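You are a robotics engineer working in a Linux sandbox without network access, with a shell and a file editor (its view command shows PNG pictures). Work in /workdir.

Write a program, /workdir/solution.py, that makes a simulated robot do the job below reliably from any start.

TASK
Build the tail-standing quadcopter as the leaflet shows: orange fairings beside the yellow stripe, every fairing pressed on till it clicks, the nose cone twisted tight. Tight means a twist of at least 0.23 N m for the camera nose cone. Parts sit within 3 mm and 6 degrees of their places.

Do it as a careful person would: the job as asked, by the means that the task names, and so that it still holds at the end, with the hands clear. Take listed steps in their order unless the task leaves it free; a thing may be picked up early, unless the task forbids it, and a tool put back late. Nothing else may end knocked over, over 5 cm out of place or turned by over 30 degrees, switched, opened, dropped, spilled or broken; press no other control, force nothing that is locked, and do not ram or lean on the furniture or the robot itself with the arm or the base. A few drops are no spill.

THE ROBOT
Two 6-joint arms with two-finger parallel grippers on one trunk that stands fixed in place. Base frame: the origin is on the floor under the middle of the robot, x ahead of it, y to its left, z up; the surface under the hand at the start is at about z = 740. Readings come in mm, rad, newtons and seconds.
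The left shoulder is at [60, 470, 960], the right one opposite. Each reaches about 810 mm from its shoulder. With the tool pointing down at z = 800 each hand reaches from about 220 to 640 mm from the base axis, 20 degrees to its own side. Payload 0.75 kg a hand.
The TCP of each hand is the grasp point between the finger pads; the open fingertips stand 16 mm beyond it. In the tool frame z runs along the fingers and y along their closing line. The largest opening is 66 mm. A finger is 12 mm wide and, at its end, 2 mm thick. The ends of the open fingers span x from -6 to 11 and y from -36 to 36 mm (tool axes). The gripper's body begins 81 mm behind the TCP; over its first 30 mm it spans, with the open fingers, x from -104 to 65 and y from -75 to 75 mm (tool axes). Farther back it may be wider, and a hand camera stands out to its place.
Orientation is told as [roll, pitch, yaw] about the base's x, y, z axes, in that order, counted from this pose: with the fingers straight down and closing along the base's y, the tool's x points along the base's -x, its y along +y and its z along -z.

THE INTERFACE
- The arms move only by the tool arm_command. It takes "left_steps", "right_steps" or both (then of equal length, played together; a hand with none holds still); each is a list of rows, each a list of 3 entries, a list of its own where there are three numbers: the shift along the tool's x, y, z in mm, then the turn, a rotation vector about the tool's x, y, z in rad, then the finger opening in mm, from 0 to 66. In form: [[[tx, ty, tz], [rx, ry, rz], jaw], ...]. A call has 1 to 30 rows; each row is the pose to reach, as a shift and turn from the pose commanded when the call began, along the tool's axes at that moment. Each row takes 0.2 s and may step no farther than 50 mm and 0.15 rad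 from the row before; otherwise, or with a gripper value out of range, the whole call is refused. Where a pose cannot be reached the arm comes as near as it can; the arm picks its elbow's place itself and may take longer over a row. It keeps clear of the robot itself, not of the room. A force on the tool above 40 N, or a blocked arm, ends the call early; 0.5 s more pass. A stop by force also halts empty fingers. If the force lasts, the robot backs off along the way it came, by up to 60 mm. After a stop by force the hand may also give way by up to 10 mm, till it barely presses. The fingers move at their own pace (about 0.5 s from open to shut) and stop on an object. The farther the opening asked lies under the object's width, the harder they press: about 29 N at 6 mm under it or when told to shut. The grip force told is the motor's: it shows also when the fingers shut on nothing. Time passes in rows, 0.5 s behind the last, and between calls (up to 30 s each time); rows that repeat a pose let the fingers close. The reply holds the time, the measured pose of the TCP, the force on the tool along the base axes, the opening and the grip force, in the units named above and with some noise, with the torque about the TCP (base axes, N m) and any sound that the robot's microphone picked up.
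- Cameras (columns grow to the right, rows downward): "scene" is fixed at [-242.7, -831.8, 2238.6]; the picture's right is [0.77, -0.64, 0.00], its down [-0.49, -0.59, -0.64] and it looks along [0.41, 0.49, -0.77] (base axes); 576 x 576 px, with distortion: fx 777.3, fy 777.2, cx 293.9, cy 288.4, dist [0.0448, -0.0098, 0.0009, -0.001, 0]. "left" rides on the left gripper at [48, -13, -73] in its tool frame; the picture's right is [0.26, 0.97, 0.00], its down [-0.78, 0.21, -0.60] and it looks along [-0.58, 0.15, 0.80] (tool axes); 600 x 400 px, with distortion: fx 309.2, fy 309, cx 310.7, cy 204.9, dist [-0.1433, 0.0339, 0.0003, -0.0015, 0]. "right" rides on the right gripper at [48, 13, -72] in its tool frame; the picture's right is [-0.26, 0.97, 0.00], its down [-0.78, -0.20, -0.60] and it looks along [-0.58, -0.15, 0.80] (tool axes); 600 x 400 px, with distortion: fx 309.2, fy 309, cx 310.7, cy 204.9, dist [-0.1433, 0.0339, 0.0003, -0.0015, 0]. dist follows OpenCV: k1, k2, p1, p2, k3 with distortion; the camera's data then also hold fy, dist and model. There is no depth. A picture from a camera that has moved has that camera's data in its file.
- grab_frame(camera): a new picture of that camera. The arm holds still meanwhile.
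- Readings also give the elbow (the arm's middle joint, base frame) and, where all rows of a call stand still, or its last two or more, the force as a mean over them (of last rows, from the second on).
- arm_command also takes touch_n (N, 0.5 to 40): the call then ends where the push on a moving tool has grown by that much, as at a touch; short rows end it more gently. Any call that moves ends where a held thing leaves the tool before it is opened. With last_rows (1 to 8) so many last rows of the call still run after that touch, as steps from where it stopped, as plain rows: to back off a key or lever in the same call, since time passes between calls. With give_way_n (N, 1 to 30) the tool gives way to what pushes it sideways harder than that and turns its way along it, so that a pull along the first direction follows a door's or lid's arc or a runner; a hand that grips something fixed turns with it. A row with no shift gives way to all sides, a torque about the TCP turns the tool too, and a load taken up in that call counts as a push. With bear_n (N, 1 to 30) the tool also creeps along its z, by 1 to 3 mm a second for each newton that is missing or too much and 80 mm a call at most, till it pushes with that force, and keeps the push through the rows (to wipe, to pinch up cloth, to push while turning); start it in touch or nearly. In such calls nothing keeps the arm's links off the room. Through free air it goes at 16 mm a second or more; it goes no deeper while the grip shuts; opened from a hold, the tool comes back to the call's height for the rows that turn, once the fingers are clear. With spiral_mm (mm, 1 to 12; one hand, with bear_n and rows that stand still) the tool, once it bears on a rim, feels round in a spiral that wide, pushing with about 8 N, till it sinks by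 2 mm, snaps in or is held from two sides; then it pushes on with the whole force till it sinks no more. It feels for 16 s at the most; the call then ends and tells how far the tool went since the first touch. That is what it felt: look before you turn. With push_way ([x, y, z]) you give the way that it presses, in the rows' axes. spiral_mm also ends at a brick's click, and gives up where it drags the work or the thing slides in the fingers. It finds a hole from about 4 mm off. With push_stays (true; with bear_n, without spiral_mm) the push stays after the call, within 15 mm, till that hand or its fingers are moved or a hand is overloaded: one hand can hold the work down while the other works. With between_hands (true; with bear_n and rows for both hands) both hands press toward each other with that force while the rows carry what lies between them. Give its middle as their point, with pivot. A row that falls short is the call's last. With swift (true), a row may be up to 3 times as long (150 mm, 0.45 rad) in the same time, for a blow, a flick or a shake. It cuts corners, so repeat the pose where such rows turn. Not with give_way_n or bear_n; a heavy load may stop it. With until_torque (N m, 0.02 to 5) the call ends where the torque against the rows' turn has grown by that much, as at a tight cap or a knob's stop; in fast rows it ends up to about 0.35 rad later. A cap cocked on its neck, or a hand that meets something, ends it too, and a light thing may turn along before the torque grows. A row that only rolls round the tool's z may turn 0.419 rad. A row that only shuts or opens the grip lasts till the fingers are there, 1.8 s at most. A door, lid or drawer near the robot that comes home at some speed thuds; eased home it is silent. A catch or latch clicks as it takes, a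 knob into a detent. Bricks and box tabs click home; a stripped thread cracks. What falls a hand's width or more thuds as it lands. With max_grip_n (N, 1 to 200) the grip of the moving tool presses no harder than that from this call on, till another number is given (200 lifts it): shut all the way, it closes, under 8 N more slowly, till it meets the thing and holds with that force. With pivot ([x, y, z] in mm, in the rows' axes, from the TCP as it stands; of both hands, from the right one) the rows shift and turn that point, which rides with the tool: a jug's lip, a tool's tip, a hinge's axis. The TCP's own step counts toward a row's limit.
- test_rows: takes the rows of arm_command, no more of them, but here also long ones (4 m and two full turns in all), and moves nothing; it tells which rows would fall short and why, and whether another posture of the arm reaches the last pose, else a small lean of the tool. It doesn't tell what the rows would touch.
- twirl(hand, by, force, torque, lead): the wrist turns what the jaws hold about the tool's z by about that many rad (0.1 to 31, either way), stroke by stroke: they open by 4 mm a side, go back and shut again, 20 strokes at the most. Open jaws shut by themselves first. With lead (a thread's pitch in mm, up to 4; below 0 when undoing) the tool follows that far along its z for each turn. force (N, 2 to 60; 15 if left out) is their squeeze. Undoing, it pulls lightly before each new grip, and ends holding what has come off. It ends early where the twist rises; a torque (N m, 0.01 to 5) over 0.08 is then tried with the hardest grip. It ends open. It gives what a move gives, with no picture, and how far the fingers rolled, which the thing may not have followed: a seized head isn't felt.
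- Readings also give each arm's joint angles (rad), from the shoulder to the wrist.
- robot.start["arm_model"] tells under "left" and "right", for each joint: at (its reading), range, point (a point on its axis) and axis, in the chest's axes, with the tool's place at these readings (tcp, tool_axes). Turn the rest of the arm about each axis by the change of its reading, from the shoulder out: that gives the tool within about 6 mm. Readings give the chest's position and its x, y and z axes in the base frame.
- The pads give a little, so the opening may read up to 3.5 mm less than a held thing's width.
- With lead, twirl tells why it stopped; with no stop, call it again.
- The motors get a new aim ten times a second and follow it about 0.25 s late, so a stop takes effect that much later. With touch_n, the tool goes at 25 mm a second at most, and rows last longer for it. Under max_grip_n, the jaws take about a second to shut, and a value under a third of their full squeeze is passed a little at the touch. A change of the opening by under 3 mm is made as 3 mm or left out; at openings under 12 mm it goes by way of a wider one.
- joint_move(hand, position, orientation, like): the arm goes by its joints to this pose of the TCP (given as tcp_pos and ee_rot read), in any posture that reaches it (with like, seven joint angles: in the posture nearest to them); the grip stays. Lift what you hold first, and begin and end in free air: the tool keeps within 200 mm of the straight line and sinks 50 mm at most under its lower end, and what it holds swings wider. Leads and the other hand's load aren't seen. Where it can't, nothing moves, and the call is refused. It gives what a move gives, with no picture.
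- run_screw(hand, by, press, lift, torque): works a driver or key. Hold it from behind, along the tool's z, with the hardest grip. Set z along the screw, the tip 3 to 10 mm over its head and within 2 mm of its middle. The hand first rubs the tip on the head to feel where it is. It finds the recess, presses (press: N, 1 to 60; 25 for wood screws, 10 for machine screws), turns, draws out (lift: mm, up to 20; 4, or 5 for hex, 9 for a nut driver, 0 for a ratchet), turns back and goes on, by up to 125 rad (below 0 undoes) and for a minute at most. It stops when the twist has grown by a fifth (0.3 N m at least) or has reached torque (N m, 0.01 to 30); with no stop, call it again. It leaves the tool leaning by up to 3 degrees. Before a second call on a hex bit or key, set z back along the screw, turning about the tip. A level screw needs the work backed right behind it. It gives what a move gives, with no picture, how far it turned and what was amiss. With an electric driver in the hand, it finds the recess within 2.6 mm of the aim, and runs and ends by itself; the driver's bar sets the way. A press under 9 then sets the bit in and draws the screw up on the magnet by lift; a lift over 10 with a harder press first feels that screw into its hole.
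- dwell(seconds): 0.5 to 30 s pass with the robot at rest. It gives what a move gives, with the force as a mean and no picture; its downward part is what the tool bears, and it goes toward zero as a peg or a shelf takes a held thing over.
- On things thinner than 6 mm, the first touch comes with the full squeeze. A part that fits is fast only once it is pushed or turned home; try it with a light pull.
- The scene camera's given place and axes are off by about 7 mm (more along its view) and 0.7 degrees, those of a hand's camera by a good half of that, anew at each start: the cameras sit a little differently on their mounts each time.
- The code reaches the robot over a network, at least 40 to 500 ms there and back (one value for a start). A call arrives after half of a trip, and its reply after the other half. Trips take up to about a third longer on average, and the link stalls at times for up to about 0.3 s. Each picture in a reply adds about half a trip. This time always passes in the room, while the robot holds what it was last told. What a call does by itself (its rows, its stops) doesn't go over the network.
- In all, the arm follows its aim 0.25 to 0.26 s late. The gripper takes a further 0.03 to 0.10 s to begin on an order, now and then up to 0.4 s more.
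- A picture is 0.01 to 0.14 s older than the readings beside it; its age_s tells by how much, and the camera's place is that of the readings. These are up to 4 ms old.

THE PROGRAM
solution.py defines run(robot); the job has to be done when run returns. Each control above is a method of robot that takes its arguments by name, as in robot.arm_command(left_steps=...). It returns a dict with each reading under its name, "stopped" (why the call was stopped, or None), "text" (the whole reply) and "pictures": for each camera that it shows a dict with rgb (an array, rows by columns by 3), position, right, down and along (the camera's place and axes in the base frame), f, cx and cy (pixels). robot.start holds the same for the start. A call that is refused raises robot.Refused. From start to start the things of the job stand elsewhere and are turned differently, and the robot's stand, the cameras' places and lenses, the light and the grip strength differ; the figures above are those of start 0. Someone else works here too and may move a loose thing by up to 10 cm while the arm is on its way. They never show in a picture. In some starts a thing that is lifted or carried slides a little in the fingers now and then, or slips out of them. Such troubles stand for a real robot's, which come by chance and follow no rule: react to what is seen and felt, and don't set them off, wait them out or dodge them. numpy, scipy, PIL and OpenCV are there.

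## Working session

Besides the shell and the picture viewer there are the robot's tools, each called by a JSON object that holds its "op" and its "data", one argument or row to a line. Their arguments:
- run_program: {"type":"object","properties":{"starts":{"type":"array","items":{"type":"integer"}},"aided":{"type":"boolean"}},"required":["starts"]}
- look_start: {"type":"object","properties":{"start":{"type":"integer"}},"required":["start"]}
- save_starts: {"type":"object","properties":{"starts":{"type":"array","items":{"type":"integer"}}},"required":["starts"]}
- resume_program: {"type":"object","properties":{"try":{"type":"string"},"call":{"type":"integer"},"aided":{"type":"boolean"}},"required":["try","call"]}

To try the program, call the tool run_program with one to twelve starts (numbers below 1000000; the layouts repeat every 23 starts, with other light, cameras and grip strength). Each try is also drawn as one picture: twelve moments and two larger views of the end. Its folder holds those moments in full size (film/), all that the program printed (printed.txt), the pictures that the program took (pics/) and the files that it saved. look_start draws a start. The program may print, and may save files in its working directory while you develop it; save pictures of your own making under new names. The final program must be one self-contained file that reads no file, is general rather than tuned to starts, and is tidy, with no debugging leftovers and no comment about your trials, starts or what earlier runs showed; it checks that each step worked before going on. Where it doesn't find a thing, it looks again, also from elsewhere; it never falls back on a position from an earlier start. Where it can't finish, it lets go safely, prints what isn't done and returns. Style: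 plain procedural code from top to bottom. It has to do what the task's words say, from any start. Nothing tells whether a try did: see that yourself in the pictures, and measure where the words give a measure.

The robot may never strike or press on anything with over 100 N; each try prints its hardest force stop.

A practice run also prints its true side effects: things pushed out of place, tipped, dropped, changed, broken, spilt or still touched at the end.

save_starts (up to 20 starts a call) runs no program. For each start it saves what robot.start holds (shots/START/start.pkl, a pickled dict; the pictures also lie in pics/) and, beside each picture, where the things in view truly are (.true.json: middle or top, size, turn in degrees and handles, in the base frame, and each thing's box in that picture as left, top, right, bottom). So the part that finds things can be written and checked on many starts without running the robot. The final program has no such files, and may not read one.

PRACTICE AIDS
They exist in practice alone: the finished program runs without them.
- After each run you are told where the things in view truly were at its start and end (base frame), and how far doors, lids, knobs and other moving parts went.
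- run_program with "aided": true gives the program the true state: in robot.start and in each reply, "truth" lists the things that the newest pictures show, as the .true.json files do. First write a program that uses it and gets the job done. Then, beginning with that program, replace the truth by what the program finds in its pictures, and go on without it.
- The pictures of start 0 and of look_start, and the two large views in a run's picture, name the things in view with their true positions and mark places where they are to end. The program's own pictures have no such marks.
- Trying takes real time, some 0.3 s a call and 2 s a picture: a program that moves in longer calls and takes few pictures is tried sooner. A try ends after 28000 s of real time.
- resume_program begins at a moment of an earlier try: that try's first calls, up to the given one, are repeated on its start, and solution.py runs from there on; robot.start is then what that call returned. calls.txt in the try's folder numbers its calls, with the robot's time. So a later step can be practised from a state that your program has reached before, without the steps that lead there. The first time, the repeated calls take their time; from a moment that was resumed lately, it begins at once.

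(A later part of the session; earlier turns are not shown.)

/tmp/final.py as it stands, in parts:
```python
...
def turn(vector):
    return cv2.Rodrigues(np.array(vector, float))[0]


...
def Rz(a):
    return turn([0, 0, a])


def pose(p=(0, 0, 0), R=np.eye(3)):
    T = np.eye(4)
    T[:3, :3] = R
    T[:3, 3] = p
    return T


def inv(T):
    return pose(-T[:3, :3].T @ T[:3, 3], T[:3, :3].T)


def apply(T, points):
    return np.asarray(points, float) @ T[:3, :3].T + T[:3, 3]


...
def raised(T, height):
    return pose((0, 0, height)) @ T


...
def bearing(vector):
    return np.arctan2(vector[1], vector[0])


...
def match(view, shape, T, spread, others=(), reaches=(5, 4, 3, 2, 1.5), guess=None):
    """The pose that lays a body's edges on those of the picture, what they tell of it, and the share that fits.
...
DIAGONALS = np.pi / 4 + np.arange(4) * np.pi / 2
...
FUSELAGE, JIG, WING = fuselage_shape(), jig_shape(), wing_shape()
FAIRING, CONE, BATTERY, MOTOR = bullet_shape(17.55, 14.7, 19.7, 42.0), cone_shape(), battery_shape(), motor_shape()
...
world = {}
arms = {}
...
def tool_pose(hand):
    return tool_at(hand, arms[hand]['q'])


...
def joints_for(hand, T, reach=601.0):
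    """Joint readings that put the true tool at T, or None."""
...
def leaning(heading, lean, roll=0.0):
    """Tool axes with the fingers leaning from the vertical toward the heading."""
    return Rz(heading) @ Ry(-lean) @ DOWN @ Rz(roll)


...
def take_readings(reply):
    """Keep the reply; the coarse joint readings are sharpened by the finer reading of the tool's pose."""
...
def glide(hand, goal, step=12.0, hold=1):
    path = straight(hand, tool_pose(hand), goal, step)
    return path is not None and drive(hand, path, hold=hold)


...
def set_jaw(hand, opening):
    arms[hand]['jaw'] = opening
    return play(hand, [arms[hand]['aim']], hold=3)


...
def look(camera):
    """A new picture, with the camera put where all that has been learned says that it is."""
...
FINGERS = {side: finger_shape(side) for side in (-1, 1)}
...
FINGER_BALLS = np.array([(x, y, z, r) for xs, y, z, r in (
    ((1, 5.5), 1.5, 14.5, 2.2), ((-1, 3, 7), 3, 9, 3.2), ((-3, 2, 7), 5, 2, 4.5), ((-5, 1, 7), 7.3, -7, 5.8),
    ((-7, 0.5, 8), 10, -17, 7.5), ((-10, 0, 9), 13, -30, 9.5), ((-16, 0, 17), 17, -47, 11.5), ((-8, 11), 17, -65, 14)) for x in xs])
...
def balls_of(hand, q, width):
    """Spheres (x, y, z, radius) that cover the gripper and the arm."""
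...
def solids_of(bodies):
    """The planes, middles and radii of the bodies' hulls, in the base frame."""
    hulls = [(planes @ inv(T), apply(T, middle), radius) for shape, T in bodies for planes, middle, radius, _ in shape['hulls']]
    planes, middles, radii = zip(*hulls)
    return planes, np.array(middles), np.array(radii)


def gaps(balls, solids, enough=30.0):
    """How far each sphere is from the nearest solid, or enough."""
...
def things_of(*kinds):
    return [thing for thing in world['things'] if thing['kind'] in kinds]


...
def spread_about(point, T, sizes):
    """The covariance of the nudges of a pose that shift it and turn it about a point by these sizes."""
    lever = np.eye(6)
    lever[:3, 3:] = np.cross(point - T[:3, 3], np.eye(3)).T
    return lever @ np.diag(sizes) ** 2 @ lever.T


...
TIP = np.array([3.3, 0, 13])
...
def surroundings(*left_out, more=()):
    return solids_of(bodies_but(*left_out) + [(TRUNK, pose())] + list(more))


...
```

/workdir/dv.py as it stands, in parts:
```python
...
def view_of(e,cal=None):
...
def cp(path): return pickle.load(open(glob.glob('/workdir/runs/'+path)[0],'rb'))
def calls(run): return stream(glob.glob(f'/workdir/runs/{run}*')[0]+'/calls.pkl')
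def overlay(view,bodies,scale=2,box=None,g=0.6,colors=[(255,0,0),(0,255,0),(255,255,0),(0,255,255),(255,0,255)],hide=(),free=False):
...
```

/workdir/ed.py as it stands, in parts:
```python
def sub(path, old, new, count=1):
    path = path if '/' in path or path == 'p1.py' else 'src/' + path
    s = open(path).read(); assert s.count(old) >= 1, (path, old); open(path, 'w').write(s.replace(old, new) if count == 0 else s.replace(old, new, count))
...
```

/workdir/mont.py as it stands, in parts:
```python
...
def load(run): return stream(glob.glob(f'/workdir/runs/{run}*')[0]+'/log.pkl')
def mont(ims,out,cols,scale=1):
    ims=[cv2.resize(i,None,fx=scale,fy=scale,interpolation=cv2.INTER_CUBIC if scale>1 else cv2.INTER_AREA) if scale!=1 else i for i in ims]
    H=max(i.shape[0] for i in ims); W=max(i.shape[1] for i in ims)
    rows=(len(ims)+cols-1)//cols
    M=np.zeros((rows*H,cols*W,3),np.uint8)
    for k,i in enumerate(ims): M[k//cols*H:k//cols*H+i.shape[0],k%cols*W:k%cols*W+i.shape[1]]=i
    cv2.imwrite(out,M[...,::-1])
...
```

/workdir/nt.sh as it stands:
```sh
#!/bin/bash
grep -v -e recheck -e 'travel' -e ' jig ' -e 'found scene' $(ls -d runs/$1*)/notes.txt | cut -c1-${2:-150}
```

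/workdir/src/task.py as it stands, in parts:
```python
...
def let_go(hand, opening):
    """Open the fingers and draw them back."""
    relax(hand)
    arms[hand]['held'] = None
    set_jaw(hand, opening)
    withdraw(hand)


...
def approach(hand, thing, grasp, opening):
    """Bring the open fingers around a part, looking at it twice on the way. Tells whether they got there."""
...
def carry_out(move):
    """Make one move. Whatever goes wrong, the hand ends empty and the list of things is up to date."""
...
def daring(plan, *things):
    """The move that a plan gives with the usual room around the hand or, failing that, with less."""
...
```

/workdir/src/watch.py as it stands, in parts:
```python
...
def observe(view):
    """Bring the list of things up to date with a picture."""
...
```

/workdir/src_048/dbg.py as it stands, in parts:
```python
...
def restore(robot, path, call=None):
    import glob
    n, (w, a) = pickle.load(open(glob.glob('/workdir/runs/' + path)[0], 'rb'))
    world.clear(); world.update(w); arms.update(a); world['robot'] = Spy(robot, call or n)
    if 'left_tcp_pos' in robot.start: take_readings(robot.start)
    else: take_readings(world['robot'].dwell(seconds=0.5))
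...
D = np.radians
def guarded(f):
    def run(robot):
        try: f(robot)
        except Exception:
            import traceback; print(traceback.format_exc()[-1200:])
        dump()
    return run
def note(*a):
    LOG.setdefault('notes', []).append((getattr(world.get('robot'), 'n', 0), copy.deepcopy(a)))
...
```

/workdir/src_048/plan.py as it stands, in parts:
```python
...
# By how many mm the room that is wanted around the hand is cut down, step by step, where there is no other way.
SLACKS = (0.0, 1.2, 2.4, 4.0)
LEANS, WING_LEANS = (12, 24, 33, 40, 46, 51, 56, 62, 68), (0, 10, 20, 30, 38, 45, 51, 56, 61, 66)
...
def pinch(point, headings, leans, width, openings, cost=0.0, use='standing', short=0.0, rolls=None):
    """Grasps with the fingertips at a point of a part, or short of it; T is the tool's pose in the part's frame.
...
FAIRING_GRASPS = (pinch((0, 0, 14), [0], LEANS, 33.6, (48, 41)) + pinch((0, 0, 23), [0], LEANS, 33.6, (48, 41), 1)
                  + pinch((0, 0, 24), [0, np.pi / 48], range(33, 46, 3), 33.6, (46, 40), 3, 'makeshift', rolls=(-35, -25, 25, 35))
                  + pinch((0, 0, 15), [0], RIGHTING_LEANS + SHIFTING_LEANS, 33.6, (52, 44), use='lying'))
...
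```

{"op": "run_program", "data": {
  "starts": [245,268,291]
}}

```text
start 245: the program ran to its end; ended at 257 s after 114 calls; force stops 0; side effects: none; picture: runs/052_start245/film.png
truly, at the start (base frame, mm): wing middle [435.0, 144.0, 772.0], turned 25.0 degrees; wing motor middle [336.0, -192.0, 771.0], turned 38.0 degrees; wing middle [479.0, 215.0, 772.0], turned 5.0 degrees; wing motor middle [369.0, -235.0, 771.0], turned 38.0 degrees; wing middle [434.0, 296.0, 772.0], turned -32.0 degrees; wing motor middle [401.0, -277.0, 771.0], turned 38.0 degrees; wing middle [463.0, 405.0, 772.0], turned -15.0 degrees; wing motor middle [434.0, -320.0, 771.0], turned 38.0 degrees; blue battery middle [638.0, -175.0, 777.0], turned -69.0 degrees; white fairing middle [654.0, -122.0, 761.0], turned 3.0 degrees; white fairing middle [639.0, -361.0, 761.0], turned 34.0 degrees; orange fairing middle [637.0, -53.0, 761.0], turned -34.0 degrees; orange fairing middle [573.0, -223.0, 761.0], turned 16.0 degrees; camera nose cone middle [688.0, -260.0, 778.0], turned -57.0 degrees; striped fuselage middle [525.0, 0.0, 812.0], turned -90.0 degrees; motor stand middle [385.0, -256.0, 759.0], turned -52.0 degrees
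truly, at the end (base frame, mm): wing middle [435.0, 144.0, 772.0], turned 25.0 degrees; wing motor middle [336.0, -192.0, 771.0], turned 38.0 degrees; wing middle [479.0, 215.0, 772.0], turned 5.0 degrees; wing motor middle [369.0, -235.0, 771.0], turned 38.0 degrees; wing middle [434.0, 296.0, 772.0], turned -32.0 degrees; wing middle [463.0, 405.0, 772.0], turned -15.0 degrees; wing motor middle [434.0, -320.0, 771.0], turned 38.0 degrees; blue battery middle [290.0, 56.0, 777.0], turned 30.0 degrees; white fairing middle [563.0, -422.0, 761.0], turned -57.0 degrees; white fairing middle [639.0, -361.0, 761.0], turned 34.0 degrees; orange fairing middle [337.0, -64.0, 761.0], turned 65.0 degrees; orange fairing middle [573.0, -223.0, 761.0], turned 16.0 degrees; camera nose cone middle [688.0, -260.0, 778.0], turned -57.0 degrees
Not done: rest
real 246 {'joint_move': 1, 'arm_command': 156, 'grab_frame': 47, 'dwell': 3}
MB 152 cpu 37

start 268: the program ran to its end; ended at 269 s after 111 calls; force stops 0; side effects: none; picture: runs/052_start268/film.png
truly, at the start (base frame, mm): wing middle [435.0, 144.0, 772.0], turned 25.0 degrees; wing motor middle [336.0, -192.0, 771.0], turned 38.0 degrees; wing middle [479.0, 215.0, 772.0], turned 5.0 degrees; wing motor middle [369.0, -235.0, 771.0], turned 38.0 degrees; wing middle [434.0, 296.0, 772.0], turned -32.0 degrees; wing motor middle [401.0, -277.0, 771.0], turned 38.0 degrees; wing middle [463.0, 405.0, 772.0], turned -15.0 degrees; wing motor middle [434.0, -320.0, 771.0], turned 38.0 degrees; blue battery middle [638.0, -175.0, 777.0], turned -69.0 degrees; white fairing middle [654.0, -122.0, 761.0], turned 3.0 degrees; white fairing middle [639.0, -361.0, 761.0], turned 34.0 degrees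; orange fairing middle [637.0, -53.0, 761.0], turned -34.0 degrees; orange fairing middle [573.0, -223.0, 761.0], turned 16.0 degrees; camera nose cone middle [688.0, -260.0, 778.0], turned -57.0 degrees; striped fuselage middle [525.0, 0.0, 812.0], turned -90.0 degrees
truly, at the end (base frame, mm): wing middle [435.0, 144.0, 772.0], turned 25.0 degrees; wing motor middle [336.0, -192.0, 771.0], turned 38.0 degrees; wing middle [479.0, 215.0, 772.0], turned 5.0 degrees; wing motor middle [369.0, -235.0, 771.0], turned 38.0 degrees; wing middle [434.0, 296.0, 772.0], turned -32.0 degrees; wing motor middle [401.0, -277.0, 771.0], turned 38.0 degrees; wing middle [463.0, 405.0, 772.0], turned -15.0 degrees; wing motor middle [434.0, -320.0, 771.0], turned 38.0 degrees; blue battery middle [292.0, 56.0, 777.0], turned 29.0 degrees; white fairing middle [564.0, -481.0, 761.0], turned -65.0 degrees; white fairing middle [639.0, -361.0, 761.0], turned 34.0 degrees; orange fairing middle [291.0, -62.0, 761.0], turned 42.0 degrees; orange fairing middle [573.0, -223.0, 761.0], turned 16.0 degrees; camera nose cone middle [688.0, -260.0, 778.0], turned -57.0 degrees; motor stand middle [385.0, -256.0, 759.0], turned -52.0 degrees
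Not done: rest
real 250 {'joint_move': 2, 'arm_command': 158, 'grab_frame': 49, 'dwell': 4}
MB 154 cpu 35

start 291: the program ran to its end; ended at 288 s after 114 calls; force stops 0; side effects: none; picture: runs/052_start291/film.png
truly, at the start (base frame, mm): wing middle [435.0, 144.0, 772.0], turned 25.0 degrees; wing motor middle [336.0, -192.0, 771.0], turned 38.0 degrees; wing middle [479.0, 215.0, 772.0], turned 5.0 degrees; wing motor middle [369.0, -235.0, 771.0], turned 38.0 degrees; wing middle [434.0, 296.0, 772.0], turned -32.0 degrees; wing motor middle [401.0, -277.0, 771.0], turned 38.0 degrees; wing middle [463.0, 405.0, 772.0], turned -15.0 degrees; wing motor middle [434.0, -320.0, 771.0], turned 38.0 degrees; blue battery middle [638.0, -175.0, 777.0], turned -69.0 degrees; white fairing middle [654.0, -122.0, 761.0], turned 3.0 degrees; orange fairing middle [637.0, -53.0, 761.0], turned -34.0 degrees; camera nose cone middle [688.0, -260.0, 778.0], turned -57.0 degrees; striped fuselage middle [525.0, 0.0, 812.0], turned -90.0 degrees; scrap tray middle [545.0, -980.0, 752.0], turned -90.0 degrees
truly, at the end (base frame, mm): wing middle [435.0, 144.0, 772.0], turned 25.0 degrees; wing motor middle [336.0, -192.0, 771.0], turned 38.0 degrees; wing middle [479.0, 215.0, 772.0], turned 5.0 degrees; wing motor middle [369.0, -235.0, 771.0], turned 38.0 degrees; wing middle [434.0, 296.0, 772.0], turned -32.0 degrees; wing motor middle [401.0, -277.0, 771.0], turned 38.0 degrees; wing middle [463.0, 405.0, 772.0], turned -15.0 degrees; wing motor middle [434.0, -320.0, 771.0], turned 38.0 degrees; blue battery middle [291.0, 55.0, 777.0], turned 32.0 degrees; white fairing middle [565.0, -481.0, 761.0], turned -65.0 degrees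; white fairing middle [639.0, -361.0, 761.0], turned 34.0 degrees; orange fairing middle [285.0, -62.0, 761.0], turned 74.0 degrees; orange fairing middle [573.0, -223.0, 761.0], turned 16.0 degrees; camera nose cone middle [688.0, -260.0, 778.0], turned -57.0 degrees; motor stand middle [385.0, -256.0, 759.0], turned -52.0 degrees
Not done: rest
real 265 {'joint_move': 2, 'arm_command': 167, 'grab_frame': 51, 'dwell': 4}
MB 154 cpu 38
```

```bash
cd /workdir; for r in 052_start245 052_start268 052_start291; do ./nt.sh $r 150 | grep -A9 "GRASP"; grep -A7 GRASP runs/$r/notes.txt | grep recheck; done; cat > t52.py <<'E'
from dv import *
run=sys.argv[1]; C=calls(run); n0=int([l for l in open(glob.glob('runs/'+run+'/notes.txt')[0]) if 'gripped orange' in l][-1].split()[0])
e=[e for e in load(run) if e['n']<n0][-1]; w,a=e['after']; world.update(w); arms.update(a)
th=min(things_of('orange'),key=lambda t:np.linalg.norm(t['T'][:2,3]-[640,-50])); solids=surroundings(th); nf=2*len(FINGER_BALLS)
for c in C:
    if n0-2<=c['n']<=n0+1:
        take_readings(c['r']); T=tool_pose('right'); b=balls_of('right',arms['right']['q'],arms['right']['width']); g=gaps(b,solids)
        print(c['n'],T[:3,:3].T@(apply(T,TIP)-apply(th['T'],[0,0,24])),arms['right']['width'],'f %.1f (%d) p %.1f (%d)'%(g[:nf].min(),g[:nf].argmin(),g[nf:].min(),g[nf:].argmin()),c['r']['right_wrist_force'])
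E
for r in 052_start245 052_start268 052_start291 046_start222; do python3 t52.py $r; done
```

```text
94 GRASP (right,37) 2.40 30.00 23.93 46 [0.00 0.00 24.0]
94 MOVE orange right (table,350,-60,0,z1.0) 13.96 45.00 [643.3 -49.3 738.7]
100 hover 1 [-0.6 1.0 -0.19]
101 gripped orange right 34.80 29.10
103 held orange [1.8 -1.4 0.3 -0.00 -0.01 -0.00] 0.38 21.05
106 held orange [1.0 2.8 -2.0 -0.00 0.03 0.01] 0.28 20.09
96 recheck orange [-0.18 -1.0 0.4 0.00] 0.46 0.82 0.99 0.44
91 GRASP (right,48) 4.00 33.78 15.44 46 [0.00 0.00 24.0]
91 MOVE orange right (table,295,-60,0,z1.0) 10.81 39.00 [643.1 -49.2 739.2]
98 hover 2 [0.4 0.3 -0.5]
99 gripped orange right 32.90 28.10
101 held orange [0.6 0.4 -0.6 -0.00 -0.00 -0.00] 0.39 22.24
103 held orange [5.0 3.9 -0.13 0.07 -0.09 -0.02] 0.66 47.00
93 recheck orange [-1.3 -1.6 1.8 0.00] 0.71 0.87 1.00 0.67
95 recheck orange [-0.9 -1.0 0.22 0.00] 0.47 0.79 1.00 0.34
92 GRASP (right,33) 4.00 22.49 22.56 46 [0.00 0.00 24.0]
92 MOVE orange right (table,295,-60,0,z1.0) 10.48 42.00 [643.2 -48.9 739.5]
100 hover 3 [-0.8 0.25 0.5]
101 gripped orange right 33.10 32.40
103 held orange [-0.10 0.6 -0.7 0.01 0.01 0.00] 0.29 13.32
106 held orange [-0.4 1.7 -0.6 0.01 0.03 0.01] 0.27 18.99
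94 recheck orange [1.7 -1.2 -0.06 0.00] 0.34 0.61 1.00 0.33
99 [-2.73 -0.42 -2.18] 46.1 f 1.7 (19) p 0.7 (16) [-12.5, -12.7, 5.9]
100 [0.76 0.86 0.14] 46.1 f 4.3 (19) p 2.3 (15) [-13.7, -10.3, 5.1]
101 [-1.48  2.34 -0.36] 34.8 f -0.0 (19) p 1.1 (15) [-10.0, -8.6, 6.3]
102 [-13.8   11.77 -16.99] 33.3 f 9.8 (43) p 5.9 (13) [12.7, 11.5, -6.0]
97 [1.46 0.76 0.17] 46.0 f 0.2 (16) p 3.7 (13) [-15.4, -11.6, 5.1]
98 [-0.05  0.04  0.71] 46.0 f 0.9 (16) p 3.3 (16) [-17.9, -13.0, 3.8]
99 [-0.03  5.81 -0.39] 32.9 f -0.5 (16) p 1.1 (13) [-12.9, -6.6, 2.8]
100 [-10.9  10.9 -17.4] 32.7 f 7.4 (13) p 0.4 (13) [18.3, 15.0, -5.6]
99 [-1.31  2.15 -0.73] 46.0 f 4.1 (19) p 0.5 (15) [-3.3, -3.3, 3.4]
100 [ 0.44  0.36 -0.83] 46.0 f 4.2 (19) p 0.5 (15) [-9.9, -7.8, 4.6]
101 [-2.87  4.   -2.44] 33.1 f 0.3 (19) p 0.6 (15) [-9.2, -7.9, 4.8]
102 [-14.62  11.68 -18.41] 33.1 f 5.2 (41) p 6.9 (17) [15.7, 14.8, -6.0]
619 [ -19.98 -240.52   98.87] 48.0 f 6.0 (0) p 30.0 (0) [-7.7, -6.4, 2.7]
620 [ -14.65 -240.11  103.07] 48.0 f 6.1 (23) p 28.7 (19) [-5.9, -7.0, 4.1]
621 [ -15.74 -240.36  103.83] 33.9 f -1.2 (0) p 28.3 (19) [-6.4, -5.4, 3.3]
622 [ -25.22 -240.53   83.5 ] 33.9 f 2.1 (1) p 30.0 (0) [1.5, 2.7, -5.7]
```

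```bash
cd /workdir; cat > t53.py <<'E'
from dv import *
from scipy.optimize import differential_evolution
n,(w,a)=cp('052_start268/cp_91.pkl'); world.update(w); arms.update(a)
th=min(things_of('orange'),key=lambda t:np.linalg.norm(t['T'][:2,3]-[640,-50])); th['T']=pose(world['jig'][:3,3]+[112.5,-53,0])
solids=surroundings(th); T=th['T']; nf=2*len(FINGER_BALLS)
jig=solids_of([(JIG,world['jig'])])
P=[]
for ang in DIAGONALS[3:]:
    for side in (-1,1):
        c=np.array([(x,y,65.5) for x,y in ((84.23,13.04*side),(95.67,13.04*side),(95.67,18.52*side),(84.23,18.52*side))])
        for a_,b_ in zip(c,np.roll(c,1,0)):
            P+=list(apply(world['jig']@pose(R=Rz(ang)),np.linspace(a_,b_,7)))+list(apply(world['jig']@pose(R=Rz(ang)),np.linspace(a_,a_-[0,0,40],15)))
P=np.c_[np.array(P),np.zeros(len(P))]
def exact(tool,op): return gaps(P,solids_of([(FINGERS[s],tool@pose((0,s*op/2,0))) for s in (-1,1)])).min()
def ev(p,z,bite,op,tilt,full=False):
    head,lean,roll=p
    R=leaning(D(head),D(lean),D(roll)); tool=pose(T[:3,3]+[0,0,z]-R@(TIP-[0,0,bite]),R)
    q=joints_for('right',tool,603)
    if q is None or abs(R[2,1])>np.sin(D(tilt)): return 50
    def room(q,op):
        b=balls_of('right',q,op); g=np.minimum(gaps(b,solids),b[:,2]-b[:,3]-world['jig'][2,3]); return g[:nf].min(),g[nf:].min()
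    r=np.array([room(q,op),room(q,33.6)]).min(0); e=exact(tool,op),exact(tool,33.6)
    if full: return (*e,*r,np.degrees(np.arcsin(R[2,1])),q[1],q[2])
    return -min(e[0],e[1]+2,r[1])
if __name__=='__main__':
  for p in ((30,45,35),(33.78,39,25),(22.5,42,35)): print(p,np.array(ev(p,24,0,46,30,True)))
  for tilt in (24,30,36):
    for z,bite in ((24,0),(24,4),(27,4),(21,4),(24,7)):
        s=differential_evolution(ev,[(10,70),(28,55),(15,80)],args=(z,bite,46,tilt),seed=1,maxiter=30,popsize=12,polish=False,tol=1e-3)
        print(tilt,z,bite,'%.1f'%-s.fun,s.x.round(),np.array(ev(s.x,z,bite,46,tilt,True)),flush=True)
E
time python3 t53.py
```

```text
(30, 45, 35) [ 3.61 -2.53 -0.5   2.56 23.93  1.12  0.88]
(33.78, 39, 25) [ 2.31 -3.83 -1.53  3.49 15.42  1.18  0.7 ]
(22.5, 42, 35) [ 5.97  1.97  1.52  1.76 22.57  1.16  0.76]
24 24 0 3.8 [21. 43. 33.] [ 5.88  1.85  0.87  3.85 22.26  1.16  0.78]
24 24 4 3.5 [20. 45. 33.] [ 5.5   1.49  0.2   3.52 22.54  1.17  0.79]
24 27 4 3.7 [32. 39. 41.] [ 8.65  2.51  1.03  3.7  23.91  1.2   0.65]
24 21 4 3.5 [20. 45. 33.] [ 5.53  1.51  0.24  3.5  22.4   1.17  0.78]
24 24 7 3.0 [21. 47. 33.] [ 5.45  1.06  0.82  3.04 23.43  1.17  0.81]
30 24 0 4.0 [22. 45. 36.] [ 5.79  1.97  2.34  3.97 24.67  1.13  0.85]
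30 24 4 3.5 [21. 47. 35.] [ 5.42  1.53  0.56  3.56 24.86  1.15  0.85]
30 27 4 4.7 [44. 38. 53.] [ 6.07  2.77  5.48  4.75 29.76  1.21  0.63]
30 21 4 3.4 [20. 45. 33.] [ 5.43  1.42  0.25  3.44 22.51  1.17  0.78]
30 24 7 3.0 [21. 47. 33.] [ 5.42  1.03  0.81  3.04 23.5   1.16  0.81]
36 24 0 6.9 [51. 39. 68.] [10.08  5.08  4.83  6.88 35.93  1.21  0.63]
36 24 4 3.6 [21. 47. 35.] [ 5.36  1.56  0.52  3.56 24.8   1.15  0.85]
36 27 4 5.7 [52. 41. 64.] [ 8.66  3.77  4.79  5.71 35.96  1.21  0.64]
36 21 4 3.5 [20. 45. 33.] [ 5.52  1.5   0.23  3.5  22.4   1.17  0.78]
36 24 7 3.0 [21. 47. 33.] [ 5.43  1.04  0.82  3.03 23.44  1.17  0.81]
real	0m10.485s
user	0m10.782s
sys	0m0.076s
```

```bash
cd /workdir; cat > t54.py <<'E'
from t53 import *
for lean,roll in ((43,33),(45,33),(47,33),(45,37),(41,40)):
    print(lean,roll)
    for head in np.arange(15,38,2.5): 
        r=ev((head,lean,roll),22,6,46,30,True)
        print('  ',head,np.array(r))
E
python3 t54.py
```

```text
43 33
   15.0 50
   17.5 [ 2.73 -1.35 -2.34 -0.99 21.8   1.21  0.68]
   20.0 [ 4.93  0.85  0.76  0.57 21.8   1.2   0.71]
   22.5 [ 6.78  2.54  0.9  -0.13 21.8   1.19  0.73]
   25.0 [ 7.92  1.72  0.18 -3.12 21.8   1.18  0.75]
   27.5 [ 6.3   0.12 -0.63 -3.23 21.8   1.17  0.77]
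   30.0 [ 4.62 -1.52 -1.52 -1.52 21.8   1.17  0.78]
   32.5 [ 2.96 -3.18 -2.49 -2.3  21.8   1.17  0.78]
   35.0 [ 1.3  -4.84 -3.54 -5.24 21.8   1.16  0.78]
   37.5 [-0.33 -6.43 -4.67 -4.32 21.8   1.17  0.78]
45 33
   15.0 [ 0.53 -3.47 -3.03  0.09 22.65  1.21  0.71]
   17.5 [ 2.67 -1.33 -2.51  0.25 22.65  1.19  0.74]
   20.0 [ 4.87  0.87  0.25  2.16 22.65  1.18  0.77]
   22.5 [ 7.09  2.3   0.63  0.48 22.65  1.17  0.79]
   25.0 [ 6.89  0.69 -0.82 -2.57 22.65  1.16  0.81]
   27.5 [ 5.26 -0.88 -1.84 -1.71 22.65  1.16  0.82]
   30.0 [ 3.59 -2.55 -1.84  0.02 22.65  1.15  0.83]
   32.5 [ 1.93 -4.21 -2.16 -1.91 22.65  1.15  0.84]
   35.0 [ 0.29 -5.85 -3.28 -4.33 22.65  1.15  0.84]
   37.5 [-1.33 -6.8  -4.47 -2.56 22.65  1.15  0.84]
47 33
   15.0 [ 0.53 -3.51 -2.06  0.76 23.47  1.19  0.76]
   17.5 [ 2.56 -1.36 -1.51  1.41 23.47  1.18  0.79]
   20.0 [ 4.77  0.84 -0.23  2.29 23.47  1.17  0.82]
   22.5 [ 7.03  1.25 -1.07  1.05 23.47  1.16  0.84]
   25.0 [ 5.86 -0.34 -2.54 -2.06 23.47  1.15  0.85]
   27.5 [ 4.21 -1.93 -2.68 -0.29 23.47  1.14  0.87]
   30.0 [ 2.55 -3.59 -2.68  1.45 23.47  1.14  0.88]
   32.5 [ 0.91 -5.23 -2.68 -1.54 23.47  1.13  0.88]
   35.0 [-0.72 -6.3  -3.02 -2.67 23.47  1.13  0.88]
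   37.5 [-2.33 -7.62 -4.28 -0.9  23.47  1.13  0.88]
45 37
   15.0 [-1.06 -4.82 -4.09 -0.29 25.19  1.21  0.71]
   17.5 [ 0.95 -2.81 -2.32  0.34 25.19  1.19  0.74]
   20.0 [ 3.03 -0.74 -1.85  0.85 25.19  1.18  0.77]
   22.5 [ 5.17  1.24  0.29  1.8  25.19  1.17  0.79]
   25.0 [ 7.06  1.19 -0.44 -1.18 25.19  1.16  0.81]
   27.5 [ 5.77 -0.39 -1.24 -3.11 25.19  1.16  0.82]
   30.0 [ 4.11 -2.03 -2.13 -1.32 25.19  1.15  0.83]
   32.5 [ 2.46 -3.68 -3.1  -1.01 25.19  1.15  0.84]
   35.0 [ 0.82 -5.32 -4.14 -3.95 25.19  1.15  0.84]
   37.5 [-0.8  -6.8  -5.27 -4.18 25.19  1.15  0.84]
41 40
   15.0 50
   17.5 50
   20.0 50
   22.5 [ 3.5   0.04  0.31 -1.01 24.94  1.21  0.67]
   25.0 [ 5.26  1.85 -1.53 -1.37 24.94  1.2   0.69]
   27.5 [ 6.99  2.49 -3.14 -4.25 24.94  1.19  0.71]
   30.0 [ 7.01  0.87 -3.85 -5.64 24.94  1.19  0.72]
   32.5 [ 5.34 -0.8  -4.63 -3.97 24.94  1.19  0.72]
   35.0 [ 3.68 -2.46 -5.48 -2.44 24.94  1.19  0.72]
   37.5 [ 2.03 -4.11 -6.41 -1.05 24.94  1.19  0.72]
```

```bash
cd /workdir; python3 - <<'E'
from ed import *
sub('plan.py',"""pinch((0, 0, 24), [0, np.pi / 48], range(33, 46, 3), 33.6, (46, 40), 3, 'makeshift', rolls=(-35, -25, 25, 35))""",
"""pinch((0, 0, 22), np.arange(3) * np.pi / 72, range(37, 50, 2), 33.6, (46, 41), 3, 'makeshift', -6, (-34, 34))""")
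E
cat > t55.py <<'E'
from t53 import *
import t53
rng=np.random.default_rng(0)
for path in ('052_start268/cp_91.pkl','052_start245/cp_94.pkl','052_start291/cp_92.pkl'):
  for k in range(4):
    n,(w,a)=cp(path); world.update(w); arms.update(a)
    th=min(things_of('orange'),key=lambda t:np.linalg.norm(t['T'][:2,3]-[640,-50])); 
    if k: th['T']=pose(world['jig'][:3,3]+[113,-53,-0.5]+rng.normal(0,1.3,3))
    t0=time.time(); m=daring(plan_clearing,th)
    if not m: print('NONE'); continue
    tool=m['thing']['T']@m['grasp']['T']; R=tool[:3,:3]
    d=pose(t53.JIG0[:3,3]-world['jig'][:3,3]) if hasattr(t53,'JIG0') else pose()
    print(m['thing']['kind'],th['T'][:3,3]-world['jig'][:3,3],'slack',world['slack'],'head %.1f lean %.0f tilt %.0f op %d cost %.1f'%(np.degrees(bearing(R[:,2])),np.degrees(np.arccos(-R[2,2])),np.degrees(np.arcsin(R[2,1])),m['opening'],m['cost']),'exact %.1f'%exact(d@tool,33.6),'%.0fs'%(time.time()-t0))
E
sed -i "s/^jig=solids_of/JIG0=world['jig'].copy(); jig=solids_of/" t53.py; python3 t55.py
```

```text
NONE
orange [113.16 -53.17   0.33] slack 4.0 head 20.0 lean 43 tilt 22 op 46 cost 11.6 exact 0.4 3s
orange [113.14 -53.7   -0.03] slack 4.0 head 20.0 lean 43 tilt 22 op 46 cost 11.5 exact 1.0 3s
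NONE
orange [113.59 -51.8   -1.69] slack 4.0 head 22.5 lean 43 tilt 22 op 46 cost 11.7 exact 2.1 2s
orange [111.35 -53.81  -0.45] slack 4.0 head 22.5 lean 41 tilt 22 op 46 cost 11.4 exact 2.5 3s
orange [109.98 -53.28  -2.12] slack 4.0 head 22.5 lean 41 tilt 22 op 46 cost 10.8 exact 1.7 3s
orange [112.05 -53.71  -0.91] slack 4.0 head 22.5 lean 43 tilt 22 op 46 cost 11.7 exact 2.5 3s
NONE
orange [113.54 -51.64  -0.67] slack 4.0 head 22.5 lean 43 tilt 22 op 46 cost 11.7 exact 1.6 2s
NONE
NONE
```

```bash
cd /workdir; python3 - <<'E'
from ed import *
sub('plan.py',"""pinch((0, 0, 22), np.arange(3) * np.pi / 72, range(37, 50, 2), 33.6, (46, 41), 3, 'makeshift', -6, (-34, 34))""",
"""pinch((0, 0, 23), np.arange(3) * np.pi / 72, range(37, 50, 2), 33.6, (46, 41), 3, 'makeshift', -5, (-34, 34))""")
sub('plan.py',"SLACKS = (0.0, 1.2, 2.4, 4.0)","SLACKS = (0.0, 1.2, 2.4, 4.0, 5.5)")
E
sed -i 's/range(4)/range(6)/' t55.py; python3 t55.py
```

```text
orange [113.66 -51.11  -1.77] slack 4.0 head 22.5 lean 43 tilt 22 op 46 cost 11.5 exact 1.3 3s
orange [113.16 -53.17   0.33] slack 4.0 head 22.5 lean 43 tilt 22 op 46 cost 11.6 exact 2.3 4s
orange [113.14 -53.7   -0.03] slack 4.0 head 20.0 lean 43 tilt 22 op 46 cost 11.1 exact 0.6 4s
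orange [114.7  -51.77  -1.41] slack 4.0 head 22.5 lean 43 tilt 22 op 46 cost 11.8 exact 2.5 3s
orange [111.35 -53.81  -0.45] slack 4.0 head 20.0 lean 41 tilt 22 op 46 cost 11.0 exact 0.7 4s
orange [109.98 -53.28  -2.12] slack 4.0 head 22.5 lean 41 tilt 22 op 46 cost 10.7 exact 2.1 4s
orange [113.59 -51.8   -1.69] slack 4.0 head 22.5 lean 43 tilt 22 op 46 cost 11.3 exact 1.7 3s
orange [112.05 -53.71  -0.91] slack 4.0 head 20.0 lean 41 tilt 22 op 46 cost 11.0 exact 0.7 4s
orange [113.54 -51.64  -0.67] slack 4.0 head 22.5 lean 43 tilt 22 op 46 cost 11.1 exact 1.6 3s
orange [114.78 -53.86  -0.04] slack 4.0 head 20.0 lean 43 tilt 22 op 46 cost 11.9 exact 1.7 3s
orange [114.17 -52.88  -1.47] slack 4.0 head 20.0 lean 43 tilt 22 op 46 cost 11.7 exact 0.5 3s
orange [111.8  -53.6   -0.21] slack 4.0 head 20.0 lean 41 tilt 22 op 46 cost 11.0 exact 0.7 4s
orange [113.96 -51.31  -1.67] slack 4.0 head 22.5 lean 43 tilt 22 op 46 cost 11.5 exact 1.6 3s
orange [111.69 -53.27  -0.71] slack 4.0 head 22.5 lean 41 tilt 22 op 46 cost 11.1 exact 2.1 4s
orange [113.7  -52.72  -0.04] slack 4.0 head 22.5 lean 43 tilt 22 op 46 cost 11.7 exact 2.2 3s
orange [112.15 -53.17   0.52] slack 4.0 head 22.5 lean 41 tilt 22 op 46 cost 11.2 exact 2.2 4s
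orange [114.94 -54.64   1.47] slack 4.0 head 20.0 lean 45 tilt 23 op 46 cost 12.0 exact 1.9 3s
orange [114.75 -51.98  -0.16] slack 5.5 head 22.5 lean 43 tilt 22 op 46 cost 10.5 exact 2.4 4s
```

```bash
cd /workdir; cat > src/e53.py <<'E'

CASES = {245: ('052_start245/cp_94.pkl', [(48, 13), (48, 17)]), 268: ('052_start268/cp_91.pkl', [(55, 13), (43, 19)]), 291: ('052_start291/cp_92.pkl', [(58, 7), (55, 17)])}
def run(robot):
    best = None
    for path, tests in CASES.values():
        n, (w, a) = pickle.load(open('/workdir/runs/' + path, 'rb'))
        d = np.abs(np.delete(robot.start['right_joint angles'], 2) - a['right']['q']).max()
        if best is None or d < best[0]: best = d, path, tests
    restore(robot, best[1])
    th = min(things_of('orange'), key=lambda t: np.linalg.norm(t['T'][:2, 3] - [640, -50]))
    move = daring(plan_clearing, th)
    R = (move['thing']['T'] @ move['grasp']['T'])[:3, :3]
    note('GRASP', move['hold'], world['slack'], np.degrees(bearing(R[:, 2])), np.degrees(np.arcsin(R[2, 1])), move['opening'], move['grasp']['point'])
    carry_out(move)
    world['slack'] = 1.2
    for z, short in best[2]:
        cone = things_of('cone')[0]; T = cone['T']
        out = bearing(T[:3, 3] - arms['right']['shoulder']) - bearing(T[:3, 0])
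        grasp = pinch((0, 0, z), [out], [62], 45, (66, 62), short=short)[0]
        note('TEST', z, short, T[:3, 3])
        if not approach('right', cone, grasp, 66): continue
        set_jaw('right', 0); w = arms['right']['width']; note('width', w)
        look('right')
        if w > 20:
            start = tool_pose('right')
            glide('right', raised(start, 8), 5.0); look('right'); note('lifted', arms['right']['width'])
            glide('right', pose((-40, -12, 8)) @ start); glide('right', raised(start, 8)); note('moved', arms['right']['width'])
            glide('right', raised(start, -1), 3.0)
        let_go('right', 66); observe(look('right'))
        if not things_of('cone'): break
        note('after', things_of('cone')[0]['T'][:3, 3])
run = guarded(run)
E
./mk.sh dbg.py e53.py
```

```text
(no output)
```

{"op": "resume_program", "data": {
  "try": "052_start245",
  "call": 94
}}

```text
start 245: the program ran to its end; ended at 261 s after 22 calls; force stops 0; side effects: none; picture: runs/053_start245/film.png
truly, at the start (base frame, mm): wing middle [435.0, 144.0, 772.0], turned 25.0 degrees; wing motor middle [336.0, -192.0, 771.0], turned 38.0 degrees; wing middle [479.0, 215.0, 772.0], turned 5.0 degrees; wing motor middle [369.0, -235.0, 771.0], turned 38.0 degrees; wing middle [434.0, 296.0, 772.0], turned -32.0 degrees; wing motor middle [401.0, -277.0, 771.0], turned 38.0 degrees; wing middle [463.0, 405.0, 772.0], turned -15.0 degrees; wing motor middle [434.0, -320.0, 771.0], turned 38.0 degrees; blue battery middle [638.0, -175.0, 777.0], turned -69.0 degrees; white fairing middle [654.0, -122.0, 761.0], turned 3.0 degrees; white fairing middle [639.0, -361.0, 761.0], turned 34.0 degrees; orange fairing middle [637.0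, -53.0, 761.0], turned -34.0 degrees; orange fairing middle [573.0, -223.0, 761.0], turned 16.0 degrees; camera nose cone middle [688.0, -260.0, 778.0], turned -57.0 degrees; striped fuselage middle [525.0, 0.0, 812.0], turned -90.0 degrees; motor stand middle [385.0, -256.0, 759.0], turned -52.0 degrees
truly, at the end (base frame, mm): wing middle [435.0, 144.0, 772.0], turned 25.0 degrees; wing motor middle [336.0, -192.0, 771.0], turned 38.0 degrees; wing middle [479.0, 215.0, 772.0], turned 5.0 degrees; wing motor middle [369.0, -235.0, 771.0], turned 38.0 degrees; wing middle [434.0, 296.0, 772.0], turned -32.0 degrees; wing motor middle [401.0, -277.0, 771.0], turned 38.0 degrees; wing middle [463.0, 405.0, 772.0], turned -15.0 degrees; wing motor middle [434.0, -320.0, 771.0], turned 38.0 degrees; blue battery middle [290.0, 56.0, 777.0], turned 30.0 degrees; white fairing middle [563.0, -422.0, 761.0], turned -57.0 degrees; white fairing middle [639.0, -361.0, 761.0], turned 34.0 degrees; orange fairing middle [317.0, 12.0, 757.0], turned -59.0 degrees; orange fairing middle [573.0, -223.0, 761.0], turned 16.0 degrees; camera nose cone middle [688.0, -260.0, 778.0], turned -57.0 degrees; striped fuselage middle [525.0, 0.0, 812.0], turned -90.0 degrees; motor stand middle [385.0, -256.0, 759.0], turned -52.0 degrees
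real 154 {'arm_command': 26, 'grab_frame': 6}
MB 147 cpu 6
```

{"op": "resume_program", "data": {
  "try": "052_start268",
  "call": 91
}}

```text
start 268: the program ran to its end; ended at 235 s after 3 calls; force stops 0; side effects: none; picture: runs/054_start268/film.png
truly, at the start (base frame, mm): wing middle [435.0, 144.0, 772.0], turned 25.0 degrees; wing motor middle [336.0, -192.0, 771.0], turned 38.0 degrees; wing middle [479.0, 215.0, 772.0], turned 5.0 degrees; wing motor middle [369.0, -235.0, 771.0], turned 38.0 degrees; wing middle [434.0, 296.0, 772.0], turned -32.0 degrees; wing motor middle [401.0, -277.0, 771.0], turned 38.0 degrees; wing middle [463.0, 405.0, 772.0], turned -15.0 degrees; wing motor middle [434.0, -320.0, 771.0], turned 38.0 degrees; blue battery middle [638.0, -175.0, 777.0], turned -69.0 degrees; white fairing middle [654.0, -122.0, 761.0], turned 3.0 degrees; white fairing middle [639.0, -361.0, 761.0], turned 34.0 degrees; orange fairing middle [637.0, -53.0, 761.0], turned -34.0 degrees; orange fairing middle [573.0, -223.0, 761.0], turned 16.0 degrees; camera nose cone middle [688.0, -260.0, 778.0], turned -57.0 degrees; striped fuselage middle [525.0, 0.0, 812.0], turned -90.0 degrees
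truly, at the end (base frame, mm): wing middle [435.0, 144.0, 772.0], turned 25.0 degrees; wing motor middle [336.0, -192.0, 771.0], turned 38.0 degrees; wing middle [479.0, 215.0, 772.0], turned 5.0 degrees; wing motor middle [369.0, -235.0, 771.0], turned 38.0 degrees; wing middle [434.0, 296.0, 772.0], turned -32.0 degrees; wing motor middle [401.0, -277.0, 771.0], turned 38.0 degrees; wing middle [463.0, 405.0, 772.0], turned -15.0 degrees; wing motor middle [434.0, -320.0, 771.0], turned 38.0 degrees; blue battery middle [292.0, 56.0, 777.0], turned 29.0 degrees; white fairing middle [564.0, -481.0, 761.0], turned -65.0 degrees; white fairing middle [639.0, -361.0, 761.0], turned 34.0 degrees; orange fairing middle [637.0, -53.0, 761.0], turned -34.0 degrees; orange fairing middle [573.0, -223.0, 761.0], turned 16.0 degrees; camera nose cone middle [688.0, -260.0, 778.0], turned -57.0 degrees; striped fuselage middle [525.0, 0.0, 812.0], turned -90.0 degrees; motor stand middle [385.0, -256.0, 759.0], turned -52.0 degrees
real 126 {'arm_command': 3, 'grab_frame': 1}
MB 146 cpu 3
```

{"op": "resume_program", "data": {
  "try": "052_start291",
  "call": 92
}}

```text
start 291: the program ran to its end; ended at 287 s after 22 calls; force stops 0; side effects: none; picture: runs/055_start291/film.png
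truly, at the start (base frame, mm): wing middle [435.0, 144.0, 772.0], turned 25.0 degrees; wing motor middle [336.0, -192.0, 771.0], turned 38.0 degrees; wing middle [479.0, 215.0, 772.0], turned 5.0 degrees; wing motor middle [369.0, -235.0, 771.0], turned 38.0 degrees; wing middle [434.0, 296.0, 772.0], turned -32.0 degrees; wing motor middle [401.0, -277.0, 771.0], turned 38.0 degrees; wing middle [463.0, 405.0, 772.0], turned -15.0 degrees; wing motor middle [434.0, -320.0, 771.0], turned 38.0 degrees; blue battery middle [638.0, -175.0, 777.0], turned -69.0 degrees; white fairing middle [654.0, -122.0, 761.0], turned 3.0 degrees; orange fairing middle [637.0, -53.0, 761.0], turned -34.0 degrees; camera nose cone middle [688.0, -260.0, 778.0], turned -57.0 degrees; striped fuselage middle [525.0, 0.0, 812.0], turned -90.0 degrees; scrap tray middle [545.0, -980.0, 752.0], turned -90.0 degrees
truly, at the end (base frame, mm): wing middle [435.0, 144.0, 772.0], turned 25.0 degrees; wing motor middle [336.0, -192.0, 771.0], turned 38.0 degrees; wing middle [479.0, 215.0, 772.0], turned 5.0 degrees; wing motor middle [369.0, -235.0, 771.0], turned 38.0 degrees; wing middle [434.0, 296.0, 772.0], turned -32.0 degrees; wing motor middle [401.0, -277.0, 771.0], turned 38.0 degrees; wing middle [463.0, 405.0, 772.0], turned -15.0 degrees; wing motor middle [434.0, -320.0, 771.0], turned 38.0 degrees; blue battery middle [291.0, 55.0, 777.0], turned 32.0 degrees; white fairing middle [565.0, -481.0, 761.0], turned -65.0 degrees; white fairing middle [639.0, -361.0, 761.0], turned 34.0 degrees; orange fairing middle [321.0, 6.0, 758.0], turned -68.0 degrees; orange fairing middle [573.0, -223.0, 761.0], turned 16.0 degrees; camera nose cone middle [688.0, -260.0, 778.0],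 turned -57.0 degrees; striped fuselage middle [525.0, 0.0, 812.0], turned -90.0 degrees; motor stand middle [385.0, -256.0, 759.0], turned -52.0 degrees
real 176 {'arm_command': 35, 'grab_frame': 6}
MB 145 cpu 5
```

```bash
cd /workdir; for r in 053_start245 054_start268 055_start291; do ./nt.sh $r 150 | grep -v hover; python3 t52.py $r; done
```

```text
94 GRASP (right,25) 4.00 22.50 22.42 46 [0.00 0.00 23.0]
94 MOVE orange right (table,295,-60,0,z1.0) 11.28 43.00 [643.3 -49.3 738.7]
102 gripped orange right 33.60 28.70
104 held orange [0.5 0.6 -0.8 -0.00 -0.00 -0.00] 0.09 5.23
107 held orange [8.0 1.9 -6.4 -0.05 -0.8 -0.3] 0.54 32.02
107 not placeable
109 held orange [-0.5 0.7 -0.01 0.01 0.03 0.01] 0.53 31.00
116 gone orange [295.8 -61.0 740.4] 1.48
116 found right orange [321.1 34.0 760.5] [0.03 -1.0 -0.17] 1.63 0.93
116 TEST 48 13 [693.6 -257.2 739.7]
116 TEST 48 17 [693.6 -257.2 739.7]
100 [0.36 1.04 5.53] 46.1 f 4.7 (19) p 0.3 (15) [-9.7, -7.9, 3.8]
101 [ 0.36 -0.12  6.06] 46.1 f 3.8 (19) p -0.5 (15) [-15.2, -13.0, 4.8]
102 [-7.17  0.34  5.27] 33.6 f -0.8 (19) p -4.6 (15) [4.4, 3.2, 3.3]
103 [-19.76   8.62 -10.8 ] 33.1 f 8.1 (43) p 5.8 (17) [14.9, 14.5, -6.7]
91 GRASP (right,25) 4.00 22.52 22.43 46 [0.00 0.00 23.0]
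91 MOVE orange right (table,295,-60,0,z1.0) 11.52 43.00 [643.1 -49.2 739.2]
93 reconsidered orange [14.1 3.6 16.3 0.21 -1.6 0.21]
93 replan orange [14.0 1.1 17.6 0.21 -1.6 0.21] inf
94 TEST 55 13 [693.4 -257.4 740.4]
94 TEST 43 19 [693.4 -257.4 740.4]
92 GRASP (right,25) 4.00 22.49 22.41 46 [0.00 0.00 23.0]
92 MOVE orange right (table,295,-60,0,z1.0) 11.53 43.00 [643.2 -48.9 739.5]
100 gripped orange right 34.60 32.40
102 held orange [0.4 0.5 -0.6 -0.00 -0.00 -0.00] 0.07 4.20
105 held orange [9.7 2.3 -7.6 -0.04 -0.8 -0.3] 0.66 40.17
105 not placeable
107 held orange [-0.3 0.14 0.4 0.01 0.01 0.00] 0.68 41.02
114 gone orange [295.4 -60.0 741.1] 1.41
114 found right orange [330.1 24.4 769.3] [-0.18 -0.9 -0.5] 1.43 0.72
114 TEST 58 7 [693.7 -257.7 741.0]
114 TEST 55 17 [693.7 -257.7 741.0]
98 [1.27 1.17 5.78] 46.0 f 5.4 (43) p 1.0 (14) [-15.6, -13.2, 5.0]
99 [-0.32 -0.04  5.35] 46.0 f 4.2 (19) p -0.0 (15) [-5.4, -6.0, 3.6]
100 [-5.89  0.37  4.88] 34.6 f -1.0 (19) p -3.5 (15) [-4.5, -3.7, 3.9]
101 [-18.63   7.9  -10.98] 33.1 f 7.4 (43) p 6.4 (17) [14.8, 13.7, -7.1]Traceback (most recent call last):
  File "/workdir/t52.py", line 2, in <module>
    run=sys.argv[1]; C=calls(run); n0=int([l for l in open(glob.glob('runs/'+run+'/notes.txt')[0]) if 'gripped orange' in l][-1].split()[0])
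                                          ~~~~~~~~~~~~~~~~~~~~~~~~~~~~~~~~~~~~~~~~~~~~~~~~~~~~~~~~~~~~~~~~~~~~~~~~~~~~~~~~~~^^^^
IndexError: list index out of range
```

```bash
cd /workdir; cat > t56.py <<'E'
from dv import *
ims=[]
for run,ns in (('053_start245',(104,107)),('055_start291',(102,105)),('052_start245',(106,)),('052_start291',(106,))):
  for e in load(run):
    if e['n'] in ns:
        v=view_of(e); th=arms['right']['held']; tool=tool_pose('right'); T0=tool@th['grip']; T1=tool@e['after'][1]['right']['held']['grip']
        local=dict(v,T=inv(tool)@v['T']); g=th['grip']; rng=np.random.default_rng(0); fits_=[]
        for k in range(60):
            s=pose(TIP+rng.normal(0,[5,2,5]),turn(rng.normal(0,[0.15,0.3,0.15])))@pose(-TIP)@g
            fits_.append(match(local,FAIRING,s,spread_about(TIP,s,[3,2,3,0.15,0.2,0.15]),[],(9,7,5,4,3,2,1.5)))
        b=max(fits_,key=lambda f:f['count']*f['share'])
        print(run,e['n'],'%.2f %.0f'%(b['share'],b['count']),'point',apply(b['T'],[0,0,23])-apply(g,[0,0,23]),'axis',g[:3,2],b['T'][:3,2])
        ims.append(overlay(v,[(FAIRING,T0)],2,(np.array([300,130]),300,260),colors=[(255,255,255)]))
        ims[-1]=np.maximum(ims[-1]*0,overlay(v,[(FAIRING,tool@b['T'])],2,(np.array([300,130]),300,260),colors=[(0,255,0)]))//2+ims[-1]//2
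mont(ims,'v/a.png',3,0.85)
E
python3 t56.py
```

```text
053_start245 104 0.64 47 point [3.79 0.59 1.19] axis [-0.56  0.38 -0.74] [-0.66  0.16 -0.74]
053_start245 107 0.97 72 point [4.24 0.65 0.71] axis [-0.56  0.38 -0.74] [-0.64  0.16 -0.75]
055_start291 102 0.58 44 point [3.85 0.36 1.09] axis [-0.57  0.38 -0.73] [-0.62  0.19 -0.76]
055_start291 105 0.97 72 point [4.07 0.63 1.07] axis [-0.57  0.38 -0.73] [-0.62  0.2  -0.76]
052_start245 106 0.97 69 point [0.71 2.14 2.73] axis [-0.57  0.41 -0.71] [-0.6   0.22 -0.77]
052_start291 106 0.96 70 point [0.42 0.79 1.6 ] axis [-0.55  0.38 -0.74] [-0.58  0.24 -0.78]
```

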